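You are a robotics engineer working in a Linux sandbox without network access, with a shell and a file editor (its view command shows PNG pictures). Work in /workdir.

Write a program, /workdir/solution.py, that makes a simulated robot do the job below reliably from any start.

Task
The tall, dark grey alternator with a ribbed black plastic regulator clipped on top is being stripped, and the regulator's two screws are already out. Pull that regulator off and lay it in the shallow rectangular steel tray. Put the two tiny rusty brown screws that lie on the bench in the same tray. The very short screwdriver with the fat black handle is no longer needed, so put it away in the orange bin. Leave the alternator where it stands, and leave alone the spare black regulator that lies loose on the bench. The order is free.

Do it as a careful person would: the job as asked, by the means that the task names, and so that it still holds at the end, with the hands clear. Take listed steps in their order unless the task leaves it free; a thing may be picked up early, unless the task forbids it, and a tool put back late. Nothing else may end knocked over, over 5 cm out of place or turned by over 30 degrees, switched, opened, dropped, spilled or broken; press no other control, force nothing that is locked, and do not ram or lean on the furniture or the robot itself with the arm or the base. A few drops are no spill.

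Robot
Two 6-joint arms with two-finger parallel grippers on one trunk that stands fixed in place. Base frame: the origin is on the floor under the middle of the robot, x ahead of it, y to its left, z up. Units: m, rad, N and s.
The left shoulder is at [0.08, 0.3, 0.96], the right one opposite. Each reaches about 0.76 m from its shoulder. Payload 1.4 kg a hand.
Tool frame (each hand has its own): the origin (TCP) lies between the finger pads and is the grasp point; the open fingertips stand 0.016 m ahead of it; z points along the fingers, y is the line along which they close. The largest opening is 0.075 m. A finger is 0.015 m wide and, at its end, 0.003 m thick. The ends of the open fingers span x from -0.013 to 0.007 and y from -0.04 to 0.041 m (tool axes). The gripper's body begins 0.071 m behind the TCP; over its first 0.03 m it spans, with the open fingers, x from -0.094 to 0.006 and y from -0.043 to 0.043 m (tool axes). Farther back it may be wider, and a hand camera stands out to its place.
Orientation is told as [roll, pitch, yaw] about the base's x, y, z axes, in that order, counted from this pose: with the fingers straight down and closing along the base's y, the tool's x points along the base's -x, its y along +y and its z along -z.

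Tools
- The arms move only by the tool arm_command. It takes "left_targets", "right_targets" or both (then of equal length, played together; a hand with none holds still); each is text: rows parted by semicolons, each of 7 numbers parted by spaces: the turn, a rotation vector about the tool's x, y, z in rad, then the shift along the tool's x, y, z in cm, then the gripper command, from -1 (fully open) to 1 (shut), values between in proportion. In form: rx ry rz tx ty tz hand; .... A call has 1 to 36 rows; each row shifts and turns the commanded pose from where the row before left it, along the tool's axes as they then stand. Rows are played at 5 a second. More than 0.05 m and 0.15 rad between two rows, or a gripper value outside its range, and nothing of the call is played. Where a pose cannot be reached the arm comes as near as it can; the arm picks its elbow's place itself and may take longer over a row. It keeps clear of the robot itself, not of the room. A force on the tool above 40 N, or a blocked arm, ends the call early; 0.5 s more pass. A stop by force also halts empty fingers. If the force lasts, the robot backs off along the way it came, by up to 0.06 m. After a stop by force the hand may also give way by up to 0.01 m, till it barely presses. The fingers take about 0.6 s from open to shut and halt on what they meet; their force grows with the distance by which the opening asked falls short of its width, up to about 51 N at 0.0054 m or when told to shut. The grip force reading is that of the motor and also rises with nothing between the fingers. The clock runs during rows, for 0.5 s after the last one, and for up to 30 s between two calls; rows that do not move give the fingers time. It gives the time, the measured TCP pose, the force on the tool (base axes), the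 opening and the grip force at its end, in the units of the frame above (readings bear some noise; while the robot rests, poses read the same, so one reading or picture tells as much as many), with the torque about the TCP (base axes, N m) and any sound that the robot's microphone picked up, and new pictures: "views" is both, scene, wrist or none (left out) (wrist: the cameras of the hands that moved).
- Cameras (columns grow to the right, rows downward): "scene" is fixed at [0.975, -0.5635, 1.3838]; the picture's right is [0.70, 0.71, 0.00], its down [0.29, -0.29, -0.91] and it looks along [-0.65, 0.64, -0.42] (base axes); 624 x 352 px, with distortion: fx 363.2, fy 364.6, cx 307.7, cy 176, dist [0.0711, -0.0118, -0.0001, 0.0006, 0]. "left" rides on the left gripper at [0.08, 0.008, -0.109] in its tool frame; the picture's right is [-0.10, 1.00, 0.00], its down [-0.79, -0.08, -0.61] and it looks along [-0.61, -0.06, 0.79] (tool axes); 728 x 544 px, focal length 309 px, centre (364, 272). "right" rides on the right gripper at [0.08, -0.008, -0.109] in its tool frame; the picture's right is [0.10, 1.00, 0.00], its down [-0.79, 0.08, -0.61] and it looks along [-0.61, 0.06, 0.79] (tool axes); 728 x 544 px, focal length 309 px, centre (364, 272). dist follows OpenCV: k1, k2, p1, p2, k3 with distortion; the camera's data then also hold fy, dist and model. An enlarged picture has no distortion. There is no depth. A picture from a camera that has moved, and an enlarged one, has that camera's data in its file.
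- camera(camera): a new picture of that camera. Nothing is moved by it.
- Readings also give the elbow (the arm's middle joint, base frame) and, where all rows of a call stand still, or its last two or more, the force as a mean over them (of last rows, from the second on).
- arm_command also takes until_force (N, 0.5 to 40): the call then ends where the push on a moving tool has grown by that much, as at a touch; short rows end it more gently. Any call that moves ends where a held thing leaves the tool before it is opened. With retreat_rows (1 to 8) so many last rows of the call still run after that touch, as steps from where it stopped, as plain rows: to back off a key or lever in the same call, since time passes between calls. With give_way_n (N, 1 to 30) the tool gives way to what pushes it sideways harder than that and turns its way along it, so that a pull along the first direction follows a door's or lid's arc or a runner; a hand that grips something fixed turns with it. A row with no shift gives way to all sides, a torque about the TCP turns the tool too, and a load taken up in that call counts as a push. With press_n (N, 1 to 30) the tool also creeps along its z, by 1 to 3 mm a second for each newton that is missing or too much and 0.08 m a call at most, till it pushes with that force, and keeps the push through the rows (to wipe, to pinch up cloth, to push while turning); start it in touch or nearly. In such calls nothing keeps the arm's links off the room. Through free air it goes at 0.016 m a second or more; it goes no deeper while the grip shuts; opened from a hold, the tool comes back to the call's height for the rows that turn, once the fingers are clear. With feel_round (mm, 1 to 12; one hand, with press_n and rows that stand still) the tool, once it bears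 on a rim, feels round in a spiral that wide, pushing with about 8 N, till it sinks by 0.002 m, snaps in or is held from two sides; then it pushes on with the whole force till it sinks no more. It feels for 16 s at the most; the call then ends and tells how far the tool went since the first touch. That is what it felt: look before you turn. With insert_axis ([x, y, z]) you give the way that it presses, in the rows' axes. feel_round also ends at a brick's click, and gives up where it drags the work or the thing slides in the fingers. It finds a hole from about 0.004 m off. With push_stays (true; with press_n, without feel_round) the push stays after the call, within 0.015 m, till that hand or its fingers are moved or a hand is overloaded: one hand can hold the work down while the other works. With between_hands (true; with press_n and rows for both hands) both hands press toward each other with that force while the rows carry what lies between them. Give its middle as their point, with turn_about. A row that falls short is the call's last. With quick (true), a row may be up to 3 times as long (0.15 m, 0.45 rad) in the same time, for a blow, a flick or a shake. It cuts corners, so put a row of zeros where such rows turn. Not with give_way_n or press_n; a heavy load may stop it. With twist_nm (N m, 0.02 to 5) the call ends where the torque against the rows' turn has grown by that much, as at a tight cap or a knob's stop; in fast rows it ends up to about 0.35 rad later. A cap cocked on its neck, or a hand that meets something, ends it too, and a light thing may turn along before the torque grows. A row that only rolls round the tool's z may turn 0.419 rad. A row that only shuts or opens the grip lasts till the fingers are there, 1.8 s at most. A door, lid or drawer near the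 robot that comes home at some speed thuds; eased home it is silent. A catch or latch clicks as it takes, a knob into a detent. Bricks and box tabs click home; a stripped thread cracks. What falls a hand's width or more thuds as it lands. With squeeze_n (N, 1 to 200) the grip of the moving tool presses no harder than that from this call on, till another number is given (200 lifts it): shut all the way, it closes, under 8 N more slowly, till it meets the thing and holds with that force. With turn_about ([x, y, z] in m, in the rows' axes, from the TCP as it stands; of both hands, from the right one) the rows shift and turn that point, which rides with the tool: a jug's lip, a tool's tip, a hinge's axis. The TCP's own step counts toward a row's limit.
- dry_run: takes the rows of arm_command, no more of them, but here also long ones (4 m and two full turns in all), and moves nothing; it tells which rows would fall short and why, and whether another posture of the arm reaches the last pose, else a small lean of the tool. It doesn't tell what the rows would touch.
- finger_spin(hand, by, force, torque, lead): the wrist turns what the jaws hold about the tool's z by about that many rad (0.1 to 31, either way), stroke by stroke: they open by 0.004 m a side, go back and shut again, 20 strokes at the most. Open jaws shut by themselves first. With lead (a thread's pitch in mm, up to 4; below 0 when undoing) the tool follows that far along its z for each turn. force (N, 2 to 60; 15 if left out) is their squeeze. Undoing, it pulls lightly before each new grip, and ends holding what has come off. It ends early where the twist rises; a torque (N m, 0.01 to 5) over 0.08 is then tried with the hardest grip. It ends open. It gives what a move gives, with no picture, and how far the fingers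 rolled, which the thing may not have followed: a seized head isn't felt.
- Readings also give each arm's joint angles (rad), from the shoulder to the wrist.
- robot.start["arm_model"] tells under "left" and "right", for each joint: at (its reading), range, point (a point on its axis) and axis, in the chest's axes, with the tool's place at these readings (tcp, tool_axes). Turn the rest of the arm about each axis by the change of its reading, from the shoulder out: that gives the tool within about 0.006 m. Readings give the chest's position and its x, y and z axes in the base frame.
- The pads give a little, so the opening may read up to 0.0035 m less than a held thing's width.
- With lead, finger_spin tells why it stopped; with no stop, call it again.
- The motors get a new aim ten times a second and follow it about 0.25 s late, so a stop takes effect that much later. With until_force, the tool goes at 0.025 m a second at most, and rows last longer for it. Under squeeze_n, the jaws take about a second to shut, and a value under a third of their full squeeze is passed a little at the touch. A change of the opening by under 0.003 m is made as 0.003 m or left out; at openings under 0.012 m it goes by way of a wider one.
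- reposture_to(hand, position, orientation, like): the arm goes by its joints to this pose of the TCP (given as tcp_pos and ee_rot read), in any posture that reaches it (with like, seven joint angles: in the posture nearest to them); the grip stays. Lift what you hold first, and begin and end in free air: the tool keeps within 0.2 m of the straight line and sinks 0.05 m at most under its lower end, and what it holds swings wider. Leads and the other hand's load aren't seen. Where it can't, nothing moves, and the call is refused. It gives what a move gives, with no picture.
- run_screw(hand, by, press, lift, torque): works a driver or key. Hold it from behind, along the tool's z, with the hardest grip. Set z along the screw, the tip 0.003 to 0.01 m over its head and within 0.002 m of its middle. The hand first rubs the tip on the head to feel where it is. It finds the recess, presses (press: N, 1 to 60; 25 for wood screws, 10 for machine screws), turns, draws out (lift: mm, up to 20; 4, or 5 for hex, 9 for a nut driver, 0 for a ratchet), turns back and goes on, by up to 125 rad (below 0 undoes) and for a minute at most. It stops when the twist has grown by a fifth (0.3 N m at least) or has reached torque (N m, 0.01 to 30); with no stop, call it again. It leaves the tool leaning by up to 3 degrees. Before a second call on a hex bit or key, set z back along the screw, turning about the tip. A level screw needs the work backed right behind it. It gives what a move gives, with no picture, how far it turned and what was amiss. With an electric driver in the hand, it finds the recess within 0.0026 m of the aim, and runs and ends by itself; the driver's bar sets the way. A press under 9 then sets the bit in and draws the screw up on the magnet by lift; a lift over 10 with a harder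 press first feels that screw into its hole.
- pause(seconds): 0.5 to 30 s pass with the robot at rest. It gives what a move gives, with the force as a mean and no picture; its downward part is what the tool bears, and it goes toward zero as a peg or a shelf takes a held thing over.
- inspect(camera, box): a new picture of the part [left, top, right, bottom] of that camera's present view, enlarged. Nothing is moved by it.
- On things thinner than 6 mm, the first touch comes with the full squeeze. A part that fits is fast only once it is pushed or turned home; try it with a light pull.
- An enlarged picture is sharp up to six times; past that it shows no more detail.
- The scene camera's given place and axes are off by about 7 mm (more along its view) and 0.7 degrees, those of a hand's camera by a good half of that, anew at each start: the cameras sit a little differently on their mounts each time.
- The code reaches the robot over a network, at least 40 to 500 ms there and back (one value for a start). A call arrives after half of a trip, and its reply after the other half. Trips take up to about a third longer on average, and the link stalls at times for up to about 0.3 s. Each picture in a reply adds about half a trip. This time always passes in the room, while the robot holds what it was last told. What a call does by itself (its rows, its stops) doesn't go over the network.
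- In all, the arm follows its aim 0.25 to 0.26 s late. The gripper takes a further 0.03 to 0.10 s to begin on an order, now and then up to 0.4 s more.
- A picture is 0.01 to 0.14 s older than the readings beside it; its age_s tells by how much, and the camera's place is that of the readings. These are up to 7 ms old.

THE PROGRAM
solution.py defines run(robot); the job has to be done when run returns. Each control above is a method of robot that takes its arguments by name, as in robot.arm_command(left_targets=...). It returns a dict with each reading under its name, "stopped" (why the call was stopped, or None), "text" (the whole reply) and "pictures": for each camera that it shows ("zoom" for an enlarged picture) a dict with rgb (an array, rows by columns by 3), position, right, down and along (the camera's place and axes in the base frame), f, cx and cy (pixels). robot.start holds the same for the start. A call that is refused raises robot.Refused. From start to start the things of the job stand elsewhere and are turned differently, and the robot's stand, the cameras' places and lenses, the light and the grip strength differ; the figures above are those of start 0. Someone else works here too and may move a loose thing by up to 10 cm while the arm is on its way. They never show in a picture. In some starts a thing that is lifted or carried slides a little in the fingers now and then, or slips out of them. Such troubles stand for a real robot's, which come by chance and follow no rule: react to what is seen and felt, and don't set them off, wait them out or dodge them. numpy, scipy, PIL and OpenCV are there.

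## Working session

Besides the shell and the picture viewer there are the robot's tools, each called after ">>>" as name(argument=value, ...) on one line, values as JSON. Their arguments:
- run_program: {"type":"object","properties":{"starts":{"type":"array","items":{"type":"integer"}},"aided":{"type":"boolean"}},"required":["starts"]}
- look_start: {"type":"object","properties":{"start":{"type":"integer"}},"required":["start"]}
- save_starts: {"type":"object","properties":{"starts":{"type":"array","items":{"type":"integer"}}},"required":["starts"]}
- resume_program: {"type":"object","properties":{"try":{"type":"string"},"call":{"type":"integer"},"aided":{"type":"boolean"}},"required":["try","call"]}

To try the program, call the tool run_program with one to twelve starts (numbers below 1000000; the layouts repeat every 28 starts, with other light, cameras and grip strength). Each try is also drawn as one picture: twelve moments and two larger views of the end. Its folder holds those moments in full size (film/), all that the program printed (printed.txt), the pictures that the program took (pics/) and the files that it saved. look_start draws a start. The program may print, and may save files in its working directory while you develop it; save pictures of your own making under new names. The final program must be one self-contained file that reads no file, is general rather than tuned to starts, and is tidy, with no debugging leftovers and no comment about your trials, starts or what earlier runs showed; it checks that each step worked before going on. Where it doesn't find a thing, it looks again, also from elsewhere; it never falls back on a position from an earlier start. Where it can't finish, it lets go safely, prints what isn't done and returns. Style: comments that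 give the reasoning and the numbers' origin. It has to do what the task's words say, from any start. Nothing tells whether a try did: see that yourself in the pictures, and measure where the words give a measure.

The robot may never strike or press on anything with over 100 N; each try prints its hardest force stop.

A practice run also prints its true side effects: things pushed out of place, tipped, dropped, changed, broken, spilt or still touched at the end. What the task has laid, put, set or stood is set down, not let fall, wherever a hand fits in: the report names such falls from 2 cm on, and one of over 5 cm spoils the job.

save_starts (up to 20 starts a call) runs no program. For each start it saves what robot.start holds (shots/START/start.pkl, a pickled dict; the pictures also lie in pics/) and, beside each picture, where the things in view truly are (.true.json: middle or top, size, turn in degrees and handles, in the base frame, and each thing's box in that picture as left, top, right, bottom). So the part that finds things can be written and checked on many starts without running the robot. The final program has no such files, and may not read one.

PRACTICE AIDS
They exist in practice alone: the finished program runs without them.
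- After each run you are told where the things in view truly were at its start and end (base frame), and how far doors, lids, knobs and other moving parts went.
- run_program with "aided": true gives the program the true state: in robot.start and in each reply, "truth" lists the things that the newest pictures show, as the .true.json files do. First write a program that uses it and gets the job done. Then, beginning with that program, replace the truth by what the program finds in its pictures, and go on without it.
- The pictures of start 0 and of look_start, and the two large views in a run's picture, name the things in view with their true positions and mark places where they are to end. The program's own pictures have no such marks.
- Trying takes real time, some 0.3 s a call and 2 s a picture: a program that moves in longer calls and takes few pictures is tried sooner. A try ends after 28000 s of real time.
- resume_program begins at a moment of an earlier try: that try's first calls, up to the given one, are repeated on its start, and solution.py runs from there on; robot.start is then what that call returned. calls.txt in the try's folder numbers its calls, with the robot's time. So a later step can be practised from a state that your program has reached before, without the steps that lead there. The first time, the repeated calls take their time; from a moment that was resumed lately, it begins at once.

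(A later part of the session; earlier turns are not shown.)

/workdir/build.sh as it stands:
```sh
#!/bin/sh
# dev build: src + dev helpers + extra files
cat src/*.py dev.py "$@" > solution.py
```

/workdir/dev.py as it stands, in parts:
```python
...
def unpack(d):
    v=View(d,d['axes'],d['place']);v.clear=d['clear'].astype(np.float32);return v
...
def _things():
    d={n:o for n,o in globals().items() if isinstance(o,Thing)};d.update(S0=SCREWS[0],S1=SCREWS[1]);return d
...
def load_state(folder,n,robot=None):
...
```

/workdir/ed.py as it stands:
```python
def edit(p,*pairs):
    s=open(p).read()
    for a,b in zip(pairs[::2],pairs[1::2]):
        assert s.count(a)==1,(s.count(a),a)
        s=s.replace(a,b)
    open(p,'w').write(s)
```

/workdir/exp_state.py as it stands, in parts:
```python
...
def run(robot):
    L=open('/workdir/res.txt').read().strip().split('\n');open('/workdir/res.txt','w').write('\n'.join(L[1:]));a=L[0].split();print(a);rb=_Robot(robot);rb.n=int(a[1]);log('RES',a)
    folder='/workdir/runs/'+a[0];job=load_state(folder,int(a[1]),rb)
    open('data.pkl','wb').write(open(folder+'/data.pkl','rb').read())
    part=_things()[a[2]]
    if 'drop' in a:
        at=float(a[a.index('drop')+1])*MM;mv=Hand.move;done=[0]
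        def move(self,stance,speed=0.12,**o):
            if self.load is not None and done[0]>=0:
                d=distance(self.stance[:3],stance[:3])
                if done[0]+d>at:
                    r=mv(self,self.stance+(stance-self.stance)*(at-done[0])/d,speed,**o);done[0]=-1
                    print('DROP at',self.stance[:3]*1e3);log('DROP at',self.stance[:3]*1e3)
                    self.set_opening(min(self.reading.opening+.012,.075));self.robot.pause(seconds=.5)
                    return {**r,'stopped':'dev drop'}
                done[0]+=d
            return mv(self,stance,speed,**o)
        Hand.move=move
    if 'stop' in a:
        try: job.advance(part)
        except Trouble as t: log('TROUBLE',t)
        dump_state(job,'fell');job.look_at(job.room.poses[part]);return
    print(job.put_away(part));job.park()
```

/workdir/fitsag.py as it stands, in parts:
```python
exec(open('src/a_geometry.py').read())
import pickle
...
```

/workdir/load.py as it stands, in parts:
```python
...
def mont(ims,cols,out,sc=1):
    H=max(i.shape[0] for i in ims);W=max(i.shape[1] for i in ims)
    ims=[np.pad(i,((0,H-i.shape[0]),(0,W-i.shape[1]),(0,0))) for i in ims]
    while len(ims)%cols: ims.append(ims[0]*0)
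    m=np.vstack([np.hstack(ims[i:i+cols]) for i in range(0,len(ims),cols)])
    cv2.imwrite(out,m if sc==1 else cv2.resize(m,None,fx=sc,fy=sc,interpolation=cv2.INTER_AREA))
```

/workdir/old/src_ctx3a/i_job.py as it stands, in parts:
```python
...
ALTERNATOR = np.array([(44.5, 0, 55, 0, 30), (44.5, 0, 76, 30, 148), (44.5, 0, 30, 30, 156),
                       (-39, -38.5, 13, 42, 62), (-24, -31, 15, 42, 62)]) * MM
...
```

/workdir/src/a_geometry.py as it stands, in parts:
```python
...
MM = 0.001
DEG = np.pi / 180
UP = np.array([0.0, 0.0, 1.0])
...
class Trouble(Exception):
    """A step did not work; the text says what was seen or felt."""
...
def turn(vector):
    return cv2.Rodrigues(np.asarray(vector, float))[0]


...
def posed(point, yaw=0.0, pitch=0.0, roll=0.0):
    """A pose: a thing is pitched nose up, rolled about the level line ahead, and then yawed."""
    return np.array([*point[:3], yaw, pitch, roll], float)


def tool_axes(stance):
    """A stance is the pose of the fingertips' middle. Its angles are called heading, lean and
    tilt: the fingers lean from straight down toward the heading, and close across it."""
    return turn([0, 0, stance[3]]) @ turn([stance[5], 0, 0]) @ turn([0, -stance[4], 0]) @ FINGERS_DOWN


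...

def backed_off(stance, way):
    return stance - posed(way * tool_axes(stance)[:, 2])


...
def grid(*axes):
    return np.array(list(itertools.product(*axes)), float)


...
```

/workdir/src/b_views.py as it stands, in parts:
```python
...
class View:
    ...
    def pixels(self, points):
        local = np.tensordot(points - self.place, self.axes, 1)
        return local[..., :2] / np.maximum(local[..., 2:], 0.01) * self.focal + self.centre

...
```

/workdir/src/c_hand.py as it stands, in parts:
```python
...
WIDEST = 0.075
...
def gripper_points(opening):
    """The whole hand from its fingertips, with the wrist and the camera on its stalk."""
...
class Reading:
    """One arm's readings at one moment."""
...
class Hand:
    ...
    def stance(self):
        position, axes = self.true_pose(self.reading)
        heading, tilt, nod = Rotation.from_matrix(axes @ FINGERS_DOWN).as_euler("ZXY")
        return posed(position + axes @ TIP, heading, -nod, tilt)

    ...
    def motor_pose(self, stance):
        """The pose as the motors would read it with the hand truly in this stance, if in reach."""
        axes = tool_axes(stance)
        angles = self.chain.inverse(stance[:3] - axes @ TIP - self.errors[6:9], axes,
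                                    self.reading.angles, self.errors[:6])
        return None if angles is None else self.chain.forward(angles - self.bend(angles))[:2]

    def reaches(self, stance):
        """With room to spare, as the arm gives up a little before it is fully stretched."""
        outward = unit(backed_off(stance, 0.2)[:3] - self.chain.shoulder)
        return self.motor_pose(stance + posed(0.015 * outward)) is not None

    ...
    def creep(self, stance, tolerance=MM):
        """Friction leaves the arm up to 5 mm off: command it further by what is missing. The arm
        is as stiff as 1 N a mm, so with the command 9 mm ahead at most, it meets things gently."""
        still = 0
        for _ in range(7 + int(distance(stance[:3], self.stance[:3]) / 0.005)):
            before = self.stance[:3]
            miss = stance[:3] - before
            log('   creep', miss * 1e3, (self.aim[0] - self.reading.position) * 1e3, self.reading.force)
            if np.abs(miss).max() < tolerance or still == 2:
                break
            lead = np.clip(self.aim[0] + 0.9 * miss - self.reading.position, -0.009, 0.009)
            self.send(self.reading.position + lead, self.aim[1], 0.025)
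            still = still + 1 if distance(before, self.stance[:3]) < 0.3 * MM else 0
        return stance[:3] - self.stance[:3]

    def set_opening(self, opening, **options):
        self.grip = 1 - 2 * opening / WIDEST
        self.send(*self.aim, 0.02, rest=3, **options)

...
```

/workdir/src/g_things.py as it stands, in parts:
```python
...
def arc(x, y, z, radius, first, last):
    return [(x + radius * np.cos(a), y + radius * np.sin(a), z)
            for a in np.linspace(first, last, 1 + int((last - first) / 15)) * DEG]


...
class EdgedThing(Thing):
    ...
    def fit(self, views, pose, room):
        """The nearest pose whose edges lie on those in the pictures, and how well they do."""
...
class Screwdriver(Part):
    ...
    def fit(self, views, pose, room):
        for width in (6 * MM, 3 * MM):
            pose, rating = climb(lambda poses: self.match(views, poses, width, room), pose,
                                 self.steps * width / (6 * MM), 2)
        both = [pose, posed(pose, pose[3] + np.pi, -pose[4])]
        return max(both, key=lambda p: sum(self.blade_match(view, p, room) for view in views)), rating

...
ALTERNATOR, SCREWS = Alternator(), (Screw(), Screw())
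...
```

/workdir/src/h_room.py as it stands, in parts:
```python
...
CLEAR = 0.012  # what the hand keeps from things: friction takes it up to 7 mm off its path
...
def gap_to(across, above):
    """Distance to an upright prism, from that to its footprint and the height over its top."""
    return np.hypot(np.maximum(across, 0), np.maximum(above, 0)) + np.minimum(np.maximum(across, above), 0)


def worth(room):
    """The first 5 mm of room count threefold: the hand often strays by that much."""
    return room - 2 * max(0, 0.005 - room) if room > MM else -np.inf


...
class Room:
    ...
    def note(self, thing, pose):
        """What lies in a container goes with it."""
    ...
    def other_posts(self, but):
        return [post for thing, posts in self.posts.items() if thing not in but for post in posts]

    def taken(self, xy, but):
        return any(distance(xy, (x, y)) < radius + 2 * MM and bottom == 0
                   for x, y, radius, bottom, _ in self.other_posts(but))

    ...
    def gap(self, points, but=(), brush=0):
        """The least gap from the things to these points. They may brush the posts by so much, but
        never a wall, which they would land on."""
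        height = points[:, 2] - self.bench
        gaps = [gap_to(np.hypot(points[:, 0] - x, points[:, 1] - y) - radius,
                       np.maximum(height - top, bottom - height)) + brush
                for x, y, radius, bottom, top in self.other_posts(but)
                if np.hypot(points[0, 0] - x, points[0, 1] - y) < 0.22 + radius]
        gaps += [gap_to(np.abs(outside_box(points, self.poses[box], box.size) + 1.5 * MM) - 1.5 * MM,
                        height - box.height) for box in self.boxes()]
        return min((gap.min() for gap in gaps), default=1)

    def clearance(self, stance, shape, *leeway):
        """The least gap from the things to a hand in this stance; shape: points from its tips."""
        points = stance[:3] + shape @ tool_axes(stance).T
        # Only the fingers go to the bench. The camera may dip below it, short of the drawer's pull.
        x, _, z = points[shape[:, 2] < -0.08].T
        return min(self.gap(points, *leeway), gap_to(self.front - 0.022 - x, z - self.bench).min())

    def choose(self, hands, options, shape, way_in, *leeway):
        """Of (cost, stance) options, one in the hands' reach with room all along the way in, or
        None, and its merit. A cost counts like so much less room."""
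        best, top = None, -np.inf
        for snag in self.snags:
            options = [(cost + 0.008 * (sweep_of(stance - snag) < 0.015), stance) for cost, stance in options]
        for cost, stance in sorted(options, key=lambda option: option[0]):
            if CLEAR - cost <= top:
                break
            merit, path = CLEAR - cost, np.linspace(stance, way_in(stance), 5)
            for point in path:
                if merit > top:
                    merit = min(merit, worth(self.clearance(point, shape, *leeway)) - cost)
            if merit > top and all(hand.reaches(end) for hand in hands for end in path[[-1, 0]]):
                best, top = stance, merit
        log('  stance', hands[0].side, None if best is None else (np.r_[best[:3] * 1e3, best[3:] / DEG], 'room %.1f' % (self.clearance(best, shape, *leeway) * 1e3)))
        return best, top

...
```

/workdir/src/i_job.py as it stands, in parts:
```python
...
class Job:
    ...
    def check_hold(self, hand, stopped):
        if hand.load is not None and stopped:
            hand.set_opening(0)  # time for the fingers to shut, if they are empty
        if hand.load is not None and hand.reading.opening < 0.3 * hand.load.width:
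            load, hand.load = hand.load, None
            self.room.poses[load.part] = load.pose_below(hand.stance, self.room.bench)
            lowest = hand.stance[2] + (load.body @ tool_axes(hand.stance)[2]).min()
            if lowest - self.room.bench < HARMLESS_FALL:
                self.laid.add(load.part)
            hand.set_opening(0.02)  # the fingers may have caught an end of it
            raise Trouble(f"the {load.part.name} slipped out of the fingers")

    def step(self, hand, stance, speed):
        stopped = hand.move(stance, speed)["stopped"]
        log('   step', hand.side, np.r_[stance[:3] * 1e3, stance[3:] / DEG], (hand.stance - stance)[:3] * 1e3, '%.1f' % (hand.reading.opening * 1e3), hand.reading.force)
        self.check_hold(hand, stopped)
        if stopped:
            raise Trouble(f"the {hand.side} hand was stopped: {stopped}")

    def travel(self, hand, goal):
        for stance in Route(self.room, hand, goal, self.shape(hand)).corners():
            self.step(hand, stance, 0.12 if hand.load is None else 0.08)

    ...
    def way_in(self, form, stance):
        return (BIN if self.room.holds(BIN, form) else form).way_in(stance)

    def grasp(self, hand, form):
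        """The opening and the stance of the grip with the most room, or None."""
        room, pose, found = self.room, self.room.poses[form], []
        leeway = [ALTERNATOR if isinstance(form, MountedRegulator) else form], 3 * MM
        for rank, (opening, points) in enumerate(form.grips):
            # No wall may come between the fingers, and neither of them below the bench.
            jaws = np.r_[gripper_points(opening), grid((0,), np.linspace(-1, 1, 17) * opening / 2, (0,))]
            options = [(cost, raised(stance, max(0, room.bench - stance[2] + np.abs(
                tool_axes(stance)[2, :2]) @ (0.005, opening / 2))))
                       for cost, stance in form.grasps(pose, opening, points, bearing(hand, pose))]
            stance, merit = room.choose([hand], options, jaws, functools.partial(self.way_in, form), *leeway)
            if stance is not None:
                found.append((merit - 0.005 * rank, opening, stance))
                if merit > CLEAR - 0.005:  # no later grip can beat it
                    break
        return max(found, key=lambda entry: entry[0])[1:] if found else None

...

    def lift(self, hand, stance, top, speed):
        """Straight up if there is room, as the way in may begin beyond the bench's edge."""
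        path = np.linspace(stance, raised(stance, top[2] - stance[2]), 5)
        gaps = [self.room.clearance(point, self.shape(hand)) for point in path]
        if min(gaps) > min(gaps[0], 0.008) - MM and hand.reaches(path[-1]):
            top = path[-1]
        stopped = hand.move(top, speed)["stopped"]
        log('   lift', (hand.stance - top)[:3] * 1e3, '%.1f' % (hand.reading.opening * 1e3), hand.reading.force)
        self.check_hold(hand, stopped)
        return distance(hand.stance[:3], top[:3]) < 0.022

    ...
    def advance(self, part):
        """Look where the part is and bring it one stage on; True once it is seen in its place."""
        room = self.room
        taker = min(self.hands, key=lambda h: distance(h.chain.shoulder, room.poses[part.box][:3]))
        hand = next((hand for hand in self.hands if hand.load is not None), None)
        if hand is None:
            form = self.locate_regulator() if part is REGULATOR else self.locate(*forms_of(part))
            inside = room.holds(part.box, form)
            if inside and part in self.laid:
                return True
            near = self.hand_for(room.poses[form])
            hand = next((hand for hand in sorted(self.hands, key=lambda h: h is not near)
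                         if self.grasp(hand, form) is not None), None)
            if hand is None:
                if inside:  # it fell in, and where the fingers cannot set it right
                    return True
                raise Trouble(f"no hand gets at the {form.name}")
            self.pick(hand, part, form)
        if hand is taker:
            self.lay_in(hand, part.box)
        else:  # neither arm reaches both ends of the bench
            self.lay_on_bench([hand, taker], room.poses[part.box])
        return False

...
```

```bash
cd /workdir && python - <<'E'
from ed import edit
edit('src/h_room.py','''        """The least gap from the things to these points. They may brush the posts by so much, but
        never a wall, which they would land on."""
        height = points[:, 2] - self.bench
        gaps = [gap_to(np.hypot(points[:, 0] - x, points[:, 1] - y) - radius,
                       np.maximum(height - top, bottom - height)) + brush
                for x, y, radius, bottom, top in self.other_posts(but)
                if np.hypot(points[0, 0] - x, points[0, 1] - y) < 0.22 + radius]
''','''        """The least gap from the things to these points, which may brush the parts by so much."""
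        height = points[:, 2] - self.bench
        gaps = [gap_to(np.hypot(points[:, 0] - x, points[:, 1] - y) - radius,
                       np.maximum(height - top, bottom - height)) + brush * isinstance(thing, Part)
                for thing, (x, y, radius, bottom, top) in self.other_posts(but)
                if np.hypot(points[0, 0] - x, points[0, 1] - y) < 0.22 + radius]
''','''        return [post for thing, posts in self.posts.items() if thing not in but for post in posts]
''','''        return [(thing, post) for thing in self.posts if thing not in but for post in self.posts[thing]]
''','''                   for x, y, radius, bottom, _ in self.other_posts(but))''','''                   for _, (x, y, radius, bottom, _) in self.other_posts(but))''',
'''            merit, path = CLEAR - cost, np.linspace(stance, way_in(stance), 5)
            for point in path:
                if merit > top:
                    merit = min(merit, worth(self.clearance(point, shape, *leeway)) - cost)
            if merit > top and all(hand.reaches(end) for hand in hands for end in path[[-1, 0]]):
''','''            merit, ends = CLEAR - cost, np.atleast_2d(way_in(stance))
            for point in (stance, *np.linspace(stance, ends, 5)[1:].reshape(-1, 6)):
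                if merit > top:
                    merit = min(merit, worth(self.clearance(point, shape, *leeway)) - cost)
            if merit > top and all(hand.reaches(end) for hand in hands for end in (*ends, stance)):
''')
edit('src/a_geometry.py','''def backed_off(''','''def shifted(stance, ahead, left, up):
    return stance + posed(turn([0, 0, stance[3]]) @ (ahead, left, up))


def backed_off(''')
edit('src/i_job.py','''            # No wall may come between the fingers, and neither of them below the bench.
            jaws = np.r_[gripper_points(opening), grid((0,), np.linspace(-1, 1, 17) * opening / 2, (0,))]
''','''            # Nothing else may come between the fingers, and neither of them below the bench.
            between = grid((0,), np.linspace(-1, 1, 17) * opening / 2, (0,))
            jaws = np.r_[gripper_points(opening), between, between + (-0.03, 0, -0.03)]
''','''    def lift(self, hand, stance, top, speed):''','''    def rake(self, screw):
        """Draw a screw out from under the alternator, where open fingers do not fit. Nearly shut
        and tilted, they reach in behind it from the side."""
        room, opening, options = self.room, 0.004, []
        shape = gripper_points(opening)
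        for heading, lean, tilt in grid(np.arange(-60, 91, 10), (0, 10, 20, 30), (-50, -40, 40, 50)) * DEG:
            x, _, z = tool_axes(posed(UP, 0, lean, tilt)) @ shape[shape[:, 2] > -0.03].T
            behind = 0.009 - x[z < z.min() + 0.012].min()  # the screw's radius and 4 mm to spare
            foot = posed((*room.poses[screw][:2], room.bench), heading, lean, tilt)
            options.append((0, shifted(foot, behind, 0.003 * np.sign(tilt), MM - z.min())))

        def ways(stance):
            """In from the side, and the stroke toward the robot."""
            return shifted(stance, 0, -0.03 * np.sign(stance[5]), 0.01), shifted(stance, -0.028, 0, 0)

        (stance, _), hand = max(((room.choose([hand], options, shape, ways, [screw]), hand)
                                 for hand in self.hands), key=lambda entry: entry[0][1])
        if stance is None:
            raise Trouble("no hand gets at the screw")
        side, end = ways(stance)
        self.park(but=hand)
        hand.set_opening(opening)
        self.travel(hand, side)
        for goal in (side, stance, end):
            hand.creep(goal)
        room.note(screw, room.poses[screw] + (end - stance) / 2)
        self.step(hand, ways(end)[0], 0.04)

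    def lift(self, hand, stance, top, speed):''',
'''                raise Trouble(f"no hand gets at the {form.name}")
''','''                if part not in SCREWS:
                    raise Trouble(f"no hand gets at the {form.name}")
                self.rake(part)
                return False
''')
edit('exp_state.py','''    part=_things()[a[2]]
''','''    part=_things()[a[2]]
    if 'aim' in a:
        h=job.hands[a[a.index('aim')+1]=='right'];v=np.array(a[a.index('aim')+2:a.index('aim')+8],float)
        h.reading=Reading(robot.start,h.side,h.chain,h.reading);h.aim=h.motor_pose(posed(v[:3]*MM,*v[3:]*DEG));h.grip=1-2*min(h.reading.opening/WIDEST,1)
''')
E
cat > t46.py <<'E'
exec(open('load.py').read())
job=load_state('runs/044_start105',52);room=job.room
ax=np.array(room.posts[ALTERNATOR][0][:2]);S=SCREWS[0]
class Stop(Exception): pass
def park(but=None): raise Stop(but.side)
job.park=park
for r,a in [(78,223),(73,230),(69,226),(80,215),(85,222),(93,217),(75,190),(75,245),(90,235)][int(sys.argv[1])::2]:
    p=np.r_[ax+r*MM*np.array([np.cos(a*DEG),np.sin(a*DEG)]),room.bench+.008];room.note(S,posed(p));print(r,a)
    t0=time.time();g=job.grasp(job.hands[1],S)
    try: job.rake(S)
    except (Stop,Trouble) as e: print(e,'%.1fs'%(time.time()-t0))
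E
(python t46.py 0 > /tmp/a.txt 2>&1 &) ; python t46.py 1; sleep 8; cat /tmp/a.txt; sed -n 18,32p runs/044_start105/calls.txt | cut -c1-120
```

```text
73 230
  stance right None
  stance left None
  stance right (array([497.2, -10.2, 886. ,   0. ,  10. ,  50. ]), 'room 2.6')
right 1.3s
80 215
  stance right (array([463.3,  -3.9, 888.5, -13.4,  87. ,   0. ]), 'room 4.0')
  stance left None
  stance right None
no hand gets at the screw 1.2s
93 217
  stance right (array([454.7, -11.7, 888.1,  26.2,  81. ,   0. ]), 'room 6.5')
  stance left (array([459.1,  -1.1, 885.5,  70. ,   0. , -50. ]), 'room 4.8')
  stance right (array([459.1,  -1.1, 885.5,  70. ,   0. , -50. ]), 'room 4.8')
left 1.1s
75 245
  stance right None
  stance left None
  stance right (array([517.7, -22.3, 886.8,   0. ,  30. ,  40. ]), 'room 7.3')
right 1.4s
78 223
  stance right None
  stance left None
  stance right None
no hand gets at the screw 1.2s
69 226
  stance right None
  stance left None
  stance right None
no hand gets at the screw 1.2s
85 222
  stance right (array([465.7, -15. , 888.5, -14.6,  87. ,   0. ]), 'room 3.0')
  stance left None
  stance right (array([484.2,  -7.3, 886.6,  10. ,  20. ,  50. ]), 'room 2.3')
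right 1.2s
75 190
  stance right (array([455.8,  29.7, 887.6,   0.1,  75. ,   0. ]), 'room 12.4')
  stance left (array([457.3,  42.9, 885.5,  80. ,   0. , -50. ]), 'room 13.3')
  stance right (array([457.3,  42.9, 885.5,  80. ,   0. , -50. ]), 'room 13.3')
left 1.1s
90 235
  stance right (array([476.2, -27.3, 888.6,  33. ,  39. ,  25. ]), 'room 2.4')
  stance left None
  stance right (array([492.6, -21.1, 886.2,  20. ,  20. ,  40. ]), 'room 3.9')
right 1.3s
18 40.6 s arm_command
19 73.5 s arm_command
20 73.8 s camera
21 76.0 s arm_command
22 76.2 s camera
23 78.4 s arm_command
24 78.7 s camera
25 81.7 s arm_command
26 84.1 s arm_command
27 84.4 s camera
28 85.4 s inspect
29 88.0 s arm_command
30 90.0 s arm_command
31 90.3 s camera
32 92.6 s arm_command
```

```bash
cd /workdir && cat > t47.py <<'E'
exec(open('load.py').read())
job=load_state('runs/044_start105',18);room=job.room
ims=[]
for n in (9,10,11):
    v=unpack(pickle.load(open('runs/044_start105/look%02d.pkl'%n,'rb')))
    k=4;px=v.pixels(np.array([.465,-.005,.91])).astype(int);x0,y0=px[0]-75,px[1]-70
    im=cv2.resize((255*(v.rgb[y0:y0+140,x0:x0+150]/255)**.6).astype(np.uint8)[...,::-1],None,fx=k,fy=k,interpolation=cv2.INTER_CUBIC)
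    raw=im.copy()
    for x,y,r,b,t in room.posts[ALTERNATOR]:
      if b<.05:
        for z in (b,t) if r<.02 else (b,):
            P=np.array(arc(x,y,room.bench+z,r,0,360));q=(v.pixels(P)-(x0,y0)+.5)*k-.5
            cv2.polylines(im,[np.round(q*8).astype(np.int32)],False,(0,255,0) if z==b else (0,255,255),1,cv2.LINE_AA,3)
    ims.append(np.vstack([raw[::-1,::-1],im[::-1,::-1]]))
mont(ims,3,'v/a.png')
E
python t47.py
```

```text
(no output)
```

View /workdir/v/a.png

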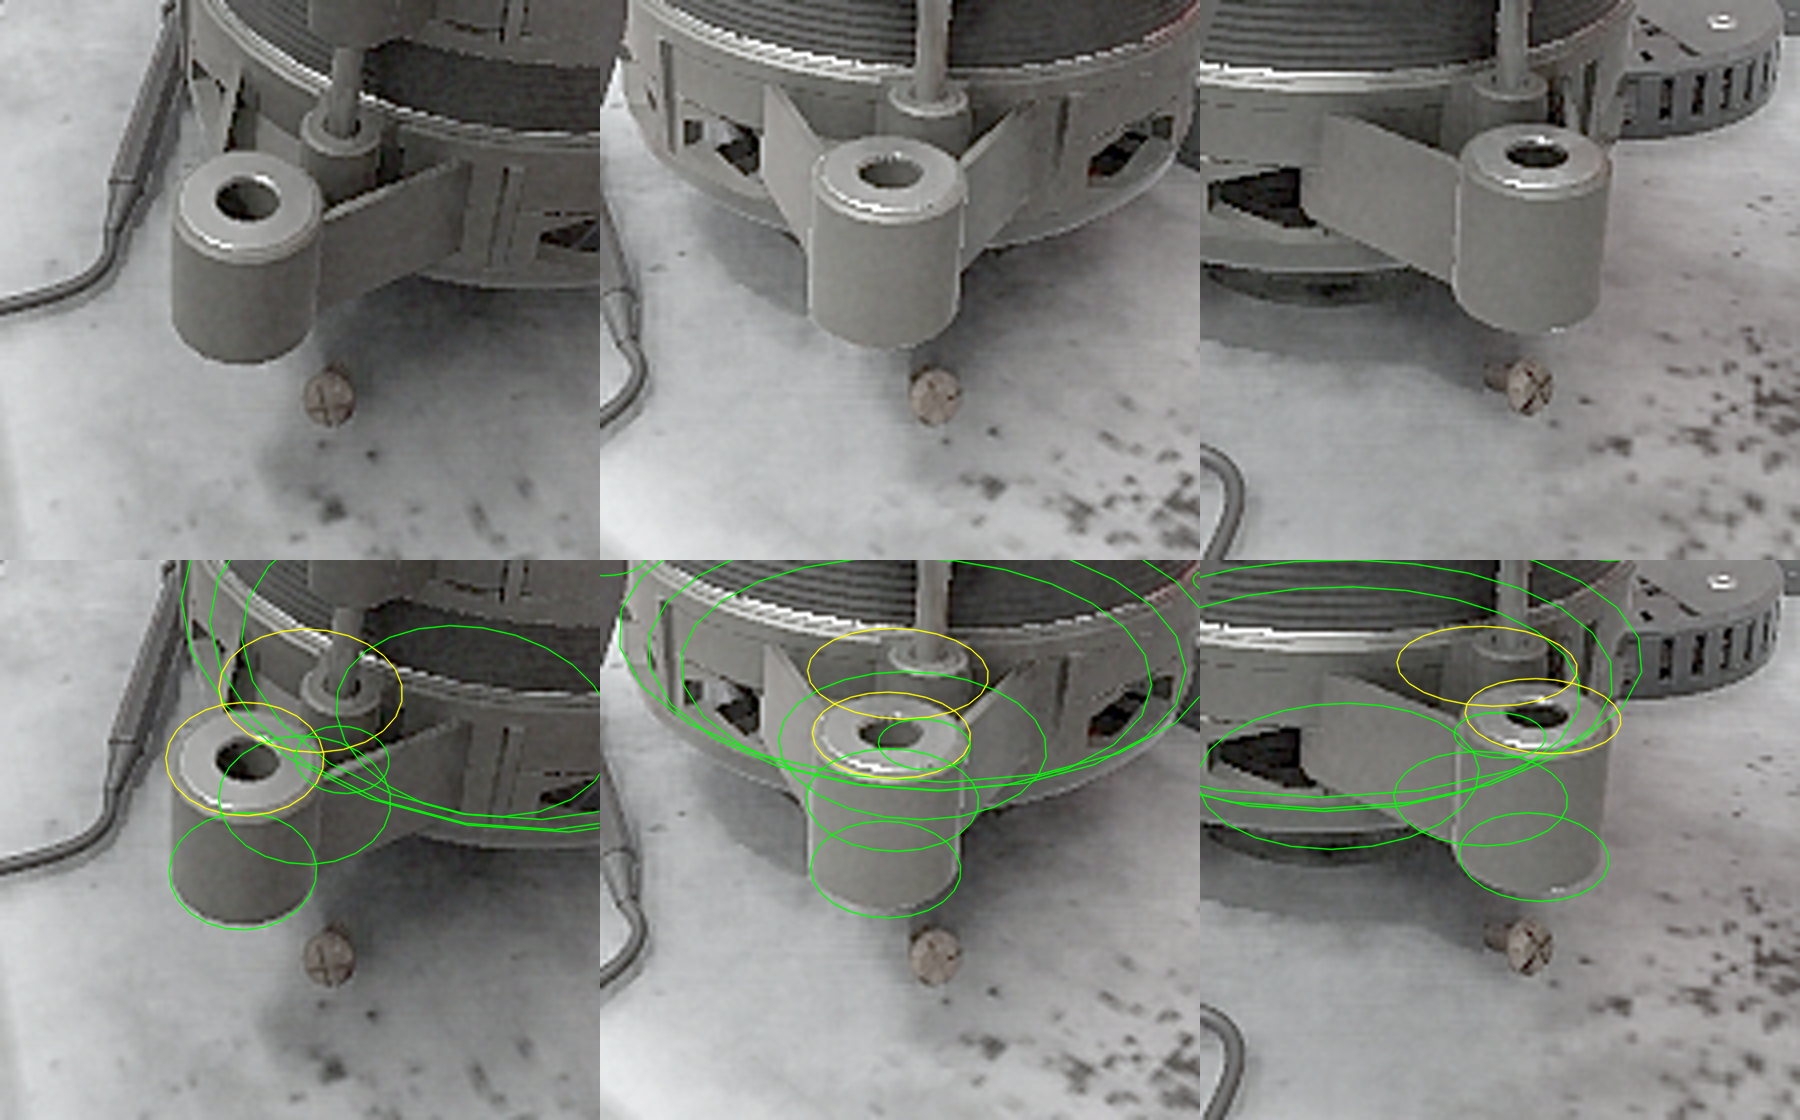

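```bash
cd /workdir && cat > t48.py <<'E'
exec(open('load.py').read())
job=load_state('runs/044_start105',18);room=job.room
ax=np.array(room.posts[ALTERNATOR][0][:2]);S=SCREWS[0]
for r,a in [(78,223),(73,230),(69,226),(75,217)][int(sys.argv[1])::2]:
  p=np.r_[ax+r*MM*np.array([np.cos(a*DEG),np.sin(a*DEG)]),room.bench+.008];room.note(S,posed(p));print(r,a)
  for op,spare in ((0,.002),(.004,.002),(0,.004)):
    shape=gripper_points(op);res=[]
    for heading, lean, tilt in grid(np.arange(-60, 101, 10), (-10,0, 10, 20, 30), (-58,-52,-46, -40, 40, 46,52,58)) * DEG:
        x, _, z = tool_axes(posed(UP, 0, lean, tilt)) @ shape[shape[:, 2] > -0.03].T
        behind = 0.005+spare - x[z < z.min() + 0.010].min()
        st=shifted(posed((*p[:2], room.bench), heading, lean, tilt), behind, 0.003 * np.sign(tilt), MM - z.min())
        c=room.clearance(st,shape,[S])
        if c>-.005:
            cs=[c]+[room.clearance(shifted(st,-k,0,0),shape,[S]) for k in (.01,.02,.028)]
            for hd in job.hands:
                if hd.reaches(st): res.append((round(float(min(cs))*1e3,1),hd.side,round(heading/DEG),round(lean/DEG),round(tilt/DEG),str(np.round(np.array(cs)*1e3))))
    print('  ',op,spare,*sorted(res,reverse=True)[:3],sep='\n      ')
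E
(python t48.py 0 > /tmp/a.txt 2>&1 &) ; python t48.py 1; sleep 3; cat /tmp/a.txt
```

```text
73 230
  
      0
      0.002
      (2.8, 'right', 0, 10, 52, '[3. 3. 3. 3.]')
      (2.7, 'right', 0, 0, 46, '[3. 4. 6. 3.]')
      (1.9, 'right', 0, 10, 46, '[4. 5. 5. 2.]')
  
      0.004
      0.002
      (2.3, 'right', 0, 10, 52, '[2. 2. 2. 2.]')
      (0.6, 'right', 0, 10, 46, '[1. 3. 2. 1.]')
      (0.6, 'right', -10, 0, 52, '[1. 1. 2. 1.]')
  
      0
      0.004
      (2.8, 'right', 0, 10, 52, '[3. 3. 3. 3.]')
      (2.7, 'right', 0, 0, 46, '[3. 3. 5. 4.]')
      (2.3, 'right', 0, 10, 46, '[4. 5. 6. 2.]')
75 217
  
      0
      0.002
      (2.5, 'right', 70, 10, -58, '[3. 4. 3. 3.]')
      (2.5, 'left', 70, 10, -58, '[3. 4. 3. 3.]')
      (1.3, 'right', 80, 0, -58, '[7. 4. 1. 1.]')
  
      0.004
      0.002
      (-0.3, 'right', 80, 0, -58, '[ 3.  2. -0. -0.]')
      (-0.3, 'left', 80, 0, -58, '[ 3.  2. -0. -0.]')
      (-0.5, 'right', 70, 20, -58, '[ 1.  1. -0. -1.]')
  
      0
      0.004
      (2.1, 'right', 70, 10, -58, '[2. 4. 3. 3.]')
      (2.1, 'left', 70, 10, -58, '[2. 4. 3. 3.]')
      (1.6, 'right', 80, -10, -58, '[3. 3. 3. 2.]')
78 223
  
      0
      0.002
      (2.9, 'right', 0, 0, 52, '[3. 4. 4. 4.]')
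      (1.7, 'right', 10, 20, 52, '[2. 2. 2. 2.]')
      (1.3, 'right', 0, 10, 52, '[4. 4. 3. 1.]')
  
      0.004
      0.002
      (1.7, 'right', 0, 0, 52, '[2. 3. 2. 2.]')
      (0.9, 'right', 0, 10, 52, '[4. 4. 1. 1.]')
      (-0.5, 'right', 10, 20, 52, '[-0.  2.  2.  1.]')
  
      0
      0.004
      (2.7, 'right', 0, 10, 52, '[4. 4. 3. 3.]')
      (2.0, 'right', 0, 0, 52, '[2. 4. 4. 4.]')
      (1.5, 'right', 10, 20, 52, '[2. 2. 2. 2.]')
69 226
  
      0
      0.002
      (0.9, 'right', 0, 10, 52, '[2. 3. 3. 1.]')
      (-0.1, 'right', 0, 0, 52, '[-0.  2.  4.  1.]')
      (-1.1, 'right', 0, 0, 58, '[-1. -1. -1. -1.]')
  
      0.004
      0.002
      (-0.5, 'right', 0, 0, 52, '[-0.  1.  2. -0.]')
      (-1.1, 'right', 10, 10, 58, '[-1. -1. -1.  0.]')
      (-1.3, 'right', 0, 20, 58, '[-1. -1. -1. -1.]')
  
      0
      0.004
      (1.1, 'right', 0, 10, 52, '[2. 3. 3. 1.]')
      (-0.1, 'right', -10, -10, 46, '[-0.  2.  2. -0.]')
      (-0.9, 'right', 10, 30, 52, '[-1.  0.  0. -1.]')
```

```bash
cd /workdir && python - <<'E'
from ed import edit
edit('src/i_job.py','''        """Draw a screw out from under the alternator, where open fingers do not fit. Nearly shut
        and tilted, they reach in behind it from the side."""
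        room, opening, options = self.room, 0.004, []
        shape = gripper_points(opening)
        for heading, lean, tilt in grid(np.arange(-60, 91, 10), (0, 10, 20, 30), (-50, -40, 40, 50)) * DEG:
            x, _, z = tool_axes(posed(UP, 0, lean, tilt)) @ shape[shape[:, 2] > -0.03].T
            behind = 0.009 - x[z < z.min() + 0.012].min()  # the screw's radius and 4 mm to spare
''','''        """Draw a screw out from under the alternator, where open fingers do not fit. Shut and
        tilted, they reach in behind it from the side."""
        room, shape, options = self.room, gripper_points(0), []
        for heading, lean, tilt in grid(np.arange(-30, 91, 5), np.arange(0, 36, 5),
                                        (-58, -52, -46, 46, 52, 58)) * DEG:
            x, _, z = tool_axes(posed(UP, 0, lean, tilt)) @ shape[shape[:, 2] > -0.03].T
            behind = 0.010 - x[z < z.min() + 0.01].min()  # half the screw and 4 mm to spare
''','hand.set_opening(opening)\n        self.travel(hand, side)','hand.set_opening(0)\n        self.travel(hand, side)')
E
./build.sh exp_state.py; printf '044_start105 18 S0 aim right 386.1 -87.6 914.9 33.1 39 0\n044_start105 52 S0\n' > res.txt
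```

```text
(no output)
```

>>> resume_program(try="044_start105", call=28)

```text
start 105: the program ran to its end; ended at 198 s after 72 calls; force stops 0; side effects: none; picture: runs/045_start105/film.png
truly, at the start (base frame, m): worn regulator middle [0.498, 0.036, 1.022], turned -78.0 degrees; steel parts tray top [0.51, -0.125, 0.883], turned 0.0 degrees; regulator screw middle [0.404, -0.078, 0.886], turned -27.0 degrees; steel parts tray middle [0.51, -0.125, 0.891], turned 0.0 degrees; stubby screwdriver middle [0.545, 0.237, 0.896], turned -90.0 degrees; orange parts bin middle [0.49, -0.25, 0.915], turned 0.0 degrees; red test lead middle [0.401, 0.185, 0.831]; black test lead middle [0.401, 0.154, 0.806]; red tool tin middle [0.471, 0.413, 0.892], turned -19.0 degrees; cross bit middle [0.463, 0.424, 0.89], turned -105.0 degrees; red test probe middle [0.434, 0.151, 0.885], turned -22.0 degrees; cross-peen hammer middle [0.46, -0.535, 0.894], turned -102.0 degrees; flat bit middle [0.501, 0.407, 0.89], turned -117.0 degrees; multimeter dial middle [0.553, 0.312, 0.915], turned to 0.0 degrees (shut -100.0, open 100.0); red tin lid middle [0.491, 0.469, 0.892], turned to 180.0 degrees (shut 0.0, open 180.0); digital multimeter middle [0.562, 0.313, 0.901], turned -86.0 degrees
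truly, at the end (base frame, m): worn regulator middle [0.498, 0.036, 1.022], turned -78.0 degrees; steel parts tray top [0.51, -0.125, 0.883], turned 0.0 degrees; regulator screw middle [0.478, -0.137, 0.888], turned -74.0 degrees; steel parts tray middle [0.51, -0.125, 0.891], turned 0.0 degrees; regulator screw middle [0.416, -0.13, 0.886], turned 169.0 degrees; stubby screwdriver middle [0.545, 0.237, 0.896], turned -90.0 degrees; orange parts bin middle [0.49, -0.25, 0.915], turned 0.0 degrees; red tool tin middle [0.471, 0.413, 0.892], turned -19.0 degrees; cross bit middle [0.463, 0.424, 0.89], turned -105.0 degrees; red test probe middle [0.434, 0.151, 0.885], turned -22.0 degrees; cross-peen hammer middle [0.46, -0.535, 0.894], turned -102.0 degrees; multimeter dial middle [0.553, 0.312, 0.915], turned to 0.0 degrees (shut -100.0, open 100.0); flat bit middle [0.501, 0.407, 0.89], turned -117.0 degrees; red test lead middle [0.401, 0.185, 0.831]; digital multimeter middle [0.562, 0.313, 0.901], turned -86.0 degrees; red tin lid middle [0.491, 0.469, 0.892], turned to 180.0 degrees (shut 0.0, open 180.0)
truly, parts that move: multimeter dial turns from -100 (shut) to 100 (open) degrees: 0 at the start, 0 to 0 on the way, 0 at the end; red tin lid turns from 0 (shut) to 180 (open) degrees: 180 at the start, 180 to 180 on the way, 180 at the end; wrench socket turns from 0 (shut) to 360 (open) degrees: 0 at the start, 0 to 0 on the way, 0 at the end; small bench drawer slides from 0 (shut) to 320 (open) mm: 0 at the start, 0 to 0 on the way, 0 at the end
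['044_start105', '18', 'S0', 'aim', 'right', '386.1', '-87.6', '914.9', '33.1', '39', '0']
None
```

```bash
cd /workdir && cut -c1-150 runs/045_start105/log.txt | grep -v -e 'find steel' -e route -e look| head -70
```

```text
RES ['044_start105', '18', 'S0', 'aim', 'right', '386.1', '-87.6', '914.9', '33.1', '39', '0']
== screw
STATE 18 advance screw
  stance right (array([394.3, -94. , 997. ,  63. ,  10. ,   0. ]), 'room 69.8')
   step right [394.3 -94.  997.   63.   10.    0. ] [-1.2 -1.1  1.7] 23.9 [-5.4 -3.9 -2.9]
  stance right (array([387. , -87.4, 997. ,  33. ,  10. ,   0. ]), 'room 73.2')
   step right [387.  -87.4 997.   33.   10.    0. ] [ 0.2 -1.7 -0.5] 75.1 [0.3 0.4 0.1]
  stance right (array([383.9, -78. , 997. ,   3. ,  10. ,   0. ]), 'room 58.1')
   step right [383.9 -78.  997.    3.   10.    0. ] [ 0.4 -2.   1.5] 75.1 [-1.   0.  -0.6]
  find screw 3 0.85 [470 -11 885] [0 0 0] | 0.82 [467 -14 889] [0 0 0] | 0.37 [495  68 885] [0 0 0]
  stance right (array([454.2, -45.2, 988. ,  65.2,  20. ,   0. ]), 'room 22.8')
   step right [454.2 -45.2 988.   65.2  20.    0. ] [-1.7  1.6  3.5] 75.1 [-10.   -4.8  -5.9]
  stance right (array([425.1, -42.7, 979.9,  35.2,  30. ,   0. ]), 'room 47.5')
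   step right [425.1 -42.7 979.9  35.2  30.    0. ] [ 0.6 -1.3 -3.9] 75.1 [7.3 5.  3.4]
  stance right (array([407.2, -16.7, 974.8,   5.2,  35. ,   0. ]), 'room 39.2')
   step right [407.2 -16.7 974.8   5.2  35.    0. ] [ 0.5 -1.4  2.5] 75.1 [-3.  -4.7 -2. ]
  find screw 6 0.76 [470 -12 885] [0 0 0] | 0.66 [467 -14 889] [0 0 0] | 0.41 [581 -74 889] [0 0 0]
  stance right None
  stance left None
  stance left None
  stance right (array([488.5,  -9. , 884.6,   0. ,  10. ,  52. ]), 'room 3.4')
   step right [440.5 -36.8 941.3   3.   24.1  22.8] [0.3 1.9 7.9] 0.0 [-0.7 -0.1  2.1]
   step right [465.8 -43.4 915.3   1.3  16.3  39. ] [-0.3  1.4  5.2] 0.0 [-2.9  0.   1.9]
   step right [488.5 -39.  894.6   0.   10.   52. ] [-3.4  0.9  2.3] 0.0 [-7.9 -0.5 -0.1]
   creep [ 3.4 -0.9 -2.3] [ 2.9 -0.1 -2.4] [-7.9 -0.5 -0.1]
   creep [ 0.5 -0.4  0.7] [ 3.  -0.4 -1.4] [-6.  -0.3  0.4]
   creep [ 0.5 29.6 -9.3] [ 3.  -0.4 -1.4] [-6.  -0.3  0.4]
   creep [-2.  27.1 -2.9] [ 2.   4.4 -2.6] [-4.3 -1.6  0.3]
   creep [-1.4 20.  -2.9] [ 0.6  1.9 -5.2] [-3.3  0.   1.5]
   creep [-1.3 12.  -2.5] [-0.6  0.9 -7.7] [-0.4 -0.6  1.1]
   creep [0.6 4.2 0.6] [ 0.2  1.  -6. ] [-3.2 -2.1  0.7]
   creep [1.9 1.  0.5] [ 1.8  1.5 -5.8] [-2.  -1.6  2.2]
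   creep [0.1 0.4 1.5] [ 1.7  1.9 -4.4] [-5.4 -2.8  1. ]
   creep [0.1 0.2 1.3] [ 1.8  1.9 -3.3] [-3.7 -1.8  0.4]
   creep [-0.1  0.2  1.4] [ 1.9  2.1 -2.2] [-4.2 -2.3  0.4]
   creep [-28.1   0.2   1.4] [ 1.9  2.1 -2.2] [-4.2 -2.3  0.4]
   creep [-23.9  -1.    2.5] [-4.8  1.1 -0.2] [ 6.5  0.  -0.1]
   creep [-18.8  -0.9   2.2] [-4.   0.3  1.9] [ 7.1  0.3 -0.2]
   creep [-11.   -0.7   1.9] [-1.1 -0.4  3.6] [ 7.1  1.3 -0.6]
   creep [-2.   1.7  1.2] [-0.2  1.5  5.1] [ 5.2  1.6 -0.4]
   creep [ 0.7 -0.   0.1] [0.6 1.3 5. ] [ 8.8  1.4 -1.8]
   step right [460.5 -39.  894.6   0.   10.   52. ] [ 0.9  2.8 -5.2] 0.0 [ 3.7  1.8 -0.8]
== screw
STATE 50 advance screw
  stance right (array([440.7, -46.4, 988. ,  66. ,  20. ,   0. ]), 'room 28.0')
   step right [449.8 -41.9 944.9   7.   15.4  22.6] [-1.1 -1.4 -0.9] 0.0 [-6.6 -4.  -3.7]
   step right [440.7 -46.4 988.   66.   20.    0. ] [-0.3 -0.7  3.2] 0.0 [0.9 0.8 0.9]
  stance right (array([425.6, -34.1, 988. ,  36. ,  20. ,   0. ]), 'room 36.0')
   step right [425.6 -34.1 988.   36.   20.    0. ] [ 0.1 -0.8 -5. ] 74.7 [5.4 3.2 2.9]
  stance right (array([418.6, -16. , 988. ,   6. ,  20. ,   0. ]), 'room 17.9')
   step right [418.6 -16.  988.    6.   20.    0. ] [-0.9 -1.4  3. ] 74.7 [-6.4 -6.1 -4.8]
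  find screw 3 1.26 [450  -9 885] [0 0 0] | 1.17 [448 -11 889] [0 0 0] | 0.30 [ 616 -146  889] [0 0 0]
  stance right (array([453.2,  -7.4, 885.6,  26.7,  81. ,   0. ]), 'room 5.8')
  stance right (array([453.2,  -7.4, 885.6,  26.7,  81. ,   0. ]), 'room 5.8')
   step right [419.2 -24.5 898.   26.7  81.    0. ] [ 1.3 -0.1  3.2] 23.9 [0.4 0.9 3.8]
   creep [ 32.7  17.2 -15.5] [-0.6 -0.4 -3.3] [0.4 0.9 3.8]
   creep [25.6 10.  -8.1] [ 1.8  1.4 -1.5] [-2.9 -2.4  2.4]
   creep [18.6  2.8 -1.1] [ 1.5  2.2 -2. ] [-2.5 -2.4  2.8]
   creep [12.4 -3.3 -2.6] [ 2.3 -0.5 -4.5] [-2.8 -1.5  1.2]
   creep [ 6.3 -0.4 -0.8] [ 2.7 -0.5 -5.2] [-4.  -3.   3.2]
   creep [-0.4 -0.5 -0.4] [ 1.6 -0.9 -5.5] [-4.9 -2.8  3.4]
  grip 8.8 [-2.6 -0.8  2.6]
   lift [ 2.8  0.5 -0.2] 8.8 [ 1.6  2.  -4.8]
STATE 68 picked screw right
  stance right (array([ 477.9, -139.8,  892. ,    1. ,   51.6,    0. ]), 'room 13.0')
   step right [441.2 -47.2 897.2  21.7  75.2  -0.1] [-3.3  1.7 -5.1] 8.8 [-3.2 -0.7 -2.5]
   step right [436.9 -54.9 919.7  20.   73.2  -0.1] [-2.4 -0.1 -5.6] 8.8 [ 1.  -0.2 -2.6]
   step right [464.6 -62.6 930.2  18.3  71.2  -0.1] [-2.8  0.8 -0.2] 8.8 [-2.3 -1.6 -0.8]
   step right [476.1 -78.  931.1  14.8  67.3  -0. ] [-2.5  2.1 -2.7] 8.8 [-2.4 -0.8 -2. ]
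   step right [ 474.2 -132.   916.5    2.7   53.6   -0. ] [-4.5  2.9 -6.3] 8.8 [ 0.3  1.  -2.8]
```

```bash
cd /workdir; python - <<'E'
from ed import edit
edit('src/c_hand.py','''            lead = np.clip(self.aim[0] + 0.9 * miss - self.reading.position, -0.009, 0.009)
''','''            stride = miss * min(0.9, 0.007 / np.linalg.norm(miss))
            lead = np.clip(self.aim[0] + stride - self.reading.position, -0.009, 0.009)
''')
E
./build.sh exp_state.py; cat res.txt
```

```text
044_start105 52 S0
```

>>> resume_program(try="044_start105", call=52)

```text
start 105: the program ran to its end; ended at 312 s after 114 calls; force stops 0; side effects: none; picture: runs/046_start105/film.png
truly, at the start (base frame, m): worn regulator middle [0.498, 0.036, 1.022], turned -78.0 degrees; steel parts tray top [0.51, -0.125, 0.883], turned 0.0 degrees; regulator screw middle [0.404, -0.078, 0.886], turned -27.0 degrees; steel parts tray middle [0.51, -0.125, 0.891], turned 0.0 degrees; stubby screwdriver middle [0.545, 0.237, 0.896], turned -90.0 degrees; orange parts bin middle [0.49, -0.25, 0.915], turned 0.0 degrees; red test lead middle [0.401, 0.185, 0.831]; black test lead middle [0.401, 0.154, 0.806]; red tool tin middle [0.471, 0.413, 0.892], turned -19.0 degrees; cross bit middle [0.463, 0.424, 0.89], turned -105.0 degrees; red test probe middle [0.434, 0.151, 0.885], turned -22.0 degrees; cross-peen hammer middle [0.46, -0.535, 0.894], turned -102.0 degrees; flat bit middle [0.501, 0.407, 0.89], turned -117.0 degrees; multimeter dial middle [0.553, 0.312, 0.915], turned to 0.0 degrees (shut -100.0, open 100.0); red tin lid middle [0.491, 0.469, 0.892], turned to 180.0 degrees (shut 0.0, open 180.0); digital multimeter middle [0.562, 0.313, 0.901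], turned -86.0 degrees
truly, at the end (base frame, m): worn regulator middle [0.499, 0.034, 1.022], turned -75.0 degrees; steel parts tray top [0.51, -0.125, 0.883], turned 0.0 degrees; regulator screw middle [0.56, -0.041, 0.884], turned -155.0 degrees; steel parts tray middle [0.51, -0.125, 0.891], turned 0.0 degrees; regulator screw middle [0.416, -0.13, 0.886], turned 169.0 degrees; stubby screwdriver middle [0.545, 0.237, 0.896], turned -90.0 degrees; orange parts bin middle [0.49, -0.25, 0.915], turned 0.0 degrees; cross bit middle [0.463, 0.41, 0.89], turned -103.0 degrees; red tool tin middle [0.471, 0.413, 0.892], turned -19.0 degrees; cross bit middle [0.463, 0.424, 0.89], turned -105.0 degrees; cross-peen hammer middle [0.46, -0.535, 0.894], turned -102.0 degrees; red test probe middle [0.434, 0.151, 0.885], turned -22.0 degrees; flat bit middle [0.502, 0.396, 0.89], turned -113.0 degrees; multimeter dial middle [0.553, 0.312, 0.915], turned to 0.0 degrees (shut -100.0, open 100.0); flat bit middle [0.501, 0.407, 0.89], turned -117.0 degrees; red test lead middle [0.401, 0.185, 0.831]
truly, parts that move: multimeter dial turns from -100 (shut) to 100 (open) degrees: 0 at the start, 0 to 0 on the way, 0 at the end; red tin lid turns from 0 (shut) to 180 (open) degrees: 180 at the start, 180 to 180 on the way, 180 at the end; small bench drawer slides from 0 (shut) to 320 (open) mm: 0 at the start, 0 to 0 on the way, 0 at the end; battery release button slides from 0 (shut) to 2 (open) mm: -0 at the start, -0 to -0 on the way, -0 at the end; wrench direction switch slides from -3 (shut) to 3 (open) mm: -3 at the start, -3 to -3 on the way, -3 at the end
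['044_start105', '52', 'S0']
the fingers shut to 0.0 mm at the screw
```

```bash
cd /workdir && cut -c1-150 runs/046_start105/log.txt | grep -v -e 'find steel' -e route -e look -e step -e creep | head -50
```

```text
RES ['044_start105', '52', 'S0']
== screw
STATE 52 advance screw
  stance right (array([453.1, -47.1, 988. ,  65.1,  20. ,   0. ]), 'room 24.9')
  stance right (array([424. , -44.6, 979.9,  35.1,  30. ,   0. ]), 'room 49.4')
  stance right (array([406.2, -18.6, 974.8,   5.1,  35. ,   0. ]), 'room 40.3')
  find screw 3 0.98 [479 -12 889] [0 0 0] | 0.75 [482 -12 885] [0 0 0] | 0.37 [578 -75 889] [0 0 0]
  stance right None
  stance left None
  stance left None
  stance right (array([497.5,  -9. , 884.6,   0. ,  10. ,  52. ]), 'room 3.2')
== screw
STATE 85 advance screw
  stance right (array([445.7, -54.3, 988.3,  65.4,  25. ,   0. ]), 'room 38.4')
  stance right (array([413.6, -48.6, 978.8,  35.4,  35. ,   0. ]), 'room 61.0')
  stance right (array([402.2, -18. , 978.8,   5.4,  35. ,   0. ]), 'room 44.7')
  find screw 3 1.13 [459  -9 885] [0 0 0] | 0.91 [456 -11 889] [0 0 0] | 0.36 [581 -74 885] [0 0 0]
  stance right (array([462.1,  -8.1, 885.6,  16.1,  87. ,   0. ]), 'room 4.6')
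  stance right (array([462.1,  -8.1, 885.6,  16.1,  87. ,   0. ]), 'room 4.6')
STOPPED stopped in row 3 (right hand): the held thing left the tool; the commanded pose is now the measured one 202.0
TEXT ['stopped in row 3 (right hand): the held thing left the tool; the commanded pose is now the measured one']
  grip 0.0 [-0.9 -0.4  0.8]
TROUBLE the fingers shut to 0.0 mm at the screw
== screw
STATE 105 advance screw
  stance right (array([440.2, -51.5, 984.3,  66.1,  25. ,   0. ]), 'room 36.6')
  stance right (array([421.4, -36.4, 984.3,  36.1,  25. ,   0. ]), 'room 44.2')
  stance right (array([412.8, -14. , 984.3,   6.1,  25. ,   0. ]), 'room 26.4')
  find screw 3 0.90 [542 -38 885] [0 0 0] | 0.80 [538 -39 889] [0 0 0] | 0.41 [ 617 -168  885] [0 0 0]
  stance right (array([ 438.8,  -35.4, 1032.1,   -1.5,   35. ,    0. ]), 'room 20.4')
  stance right (array([486.6, -68.1, 974.8,  28.5,  35. ,   0. ]), 'room 16.7')
  stance right (array([513.3, -84.9, 979.9,  58.5,  30. ,   0. ]), 'room 35.5')
  find screw 6 0.92 [542 -40 885] [0 0 0] | 0.85 [539 -42 889] [0 0 0] | 0.59 [576 -75 889] [0 0 0]
  stance right (array([543.4, -37. , 886.9,   8.4,  15. ,  25. ]), 'room 3.4')
  stance right (array([543.4, -37. , 886.9,   8.4,  15. ,  25. ]), 'room 3.4')
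  find orange bin 1 
   zoom15 right
  find screw 1 1.40 [543 -39 885] [0 0 0] | 1.40 [540 -41 889] [0 0 0] | 0.64 [581 -74 885] [0 0 0]
   sideways -0.2
  grip 0.0 [1.1 0.3 0.7]
TROUBLE the fingers shut to 0.0 mm at the screw
== screw
STATE 131 advance screw
  stance right (array([513. , -86.7, 979.9,  58.4,  30. ,   0. ]), 'room 37.0')
  stance right (array([486.4, -69.8, 974.8,  28.4,  35. ,   0. ]), 'room 17.9')
  stance right (array([ 438.7,  -36.9, 1032.1,   -1.6,   35. ,    0. ]), 'room 21.5')
  find screw 3 1.10 [553 -40 889] [0 0 0] | 0.88 [557 -38 885] [0 0 0] | 0.51 [575 -75 889] [0 0 0]
  stance right (array([554.9, -36.9, 887.3,   7.8,  21. ,  25. ]), 'room 3.0')
  stance right (array([554.9, -36.9, 887.3,   7.8,  21. ,  25. ]), 'room 3.0')
  find orange bin 1 
```

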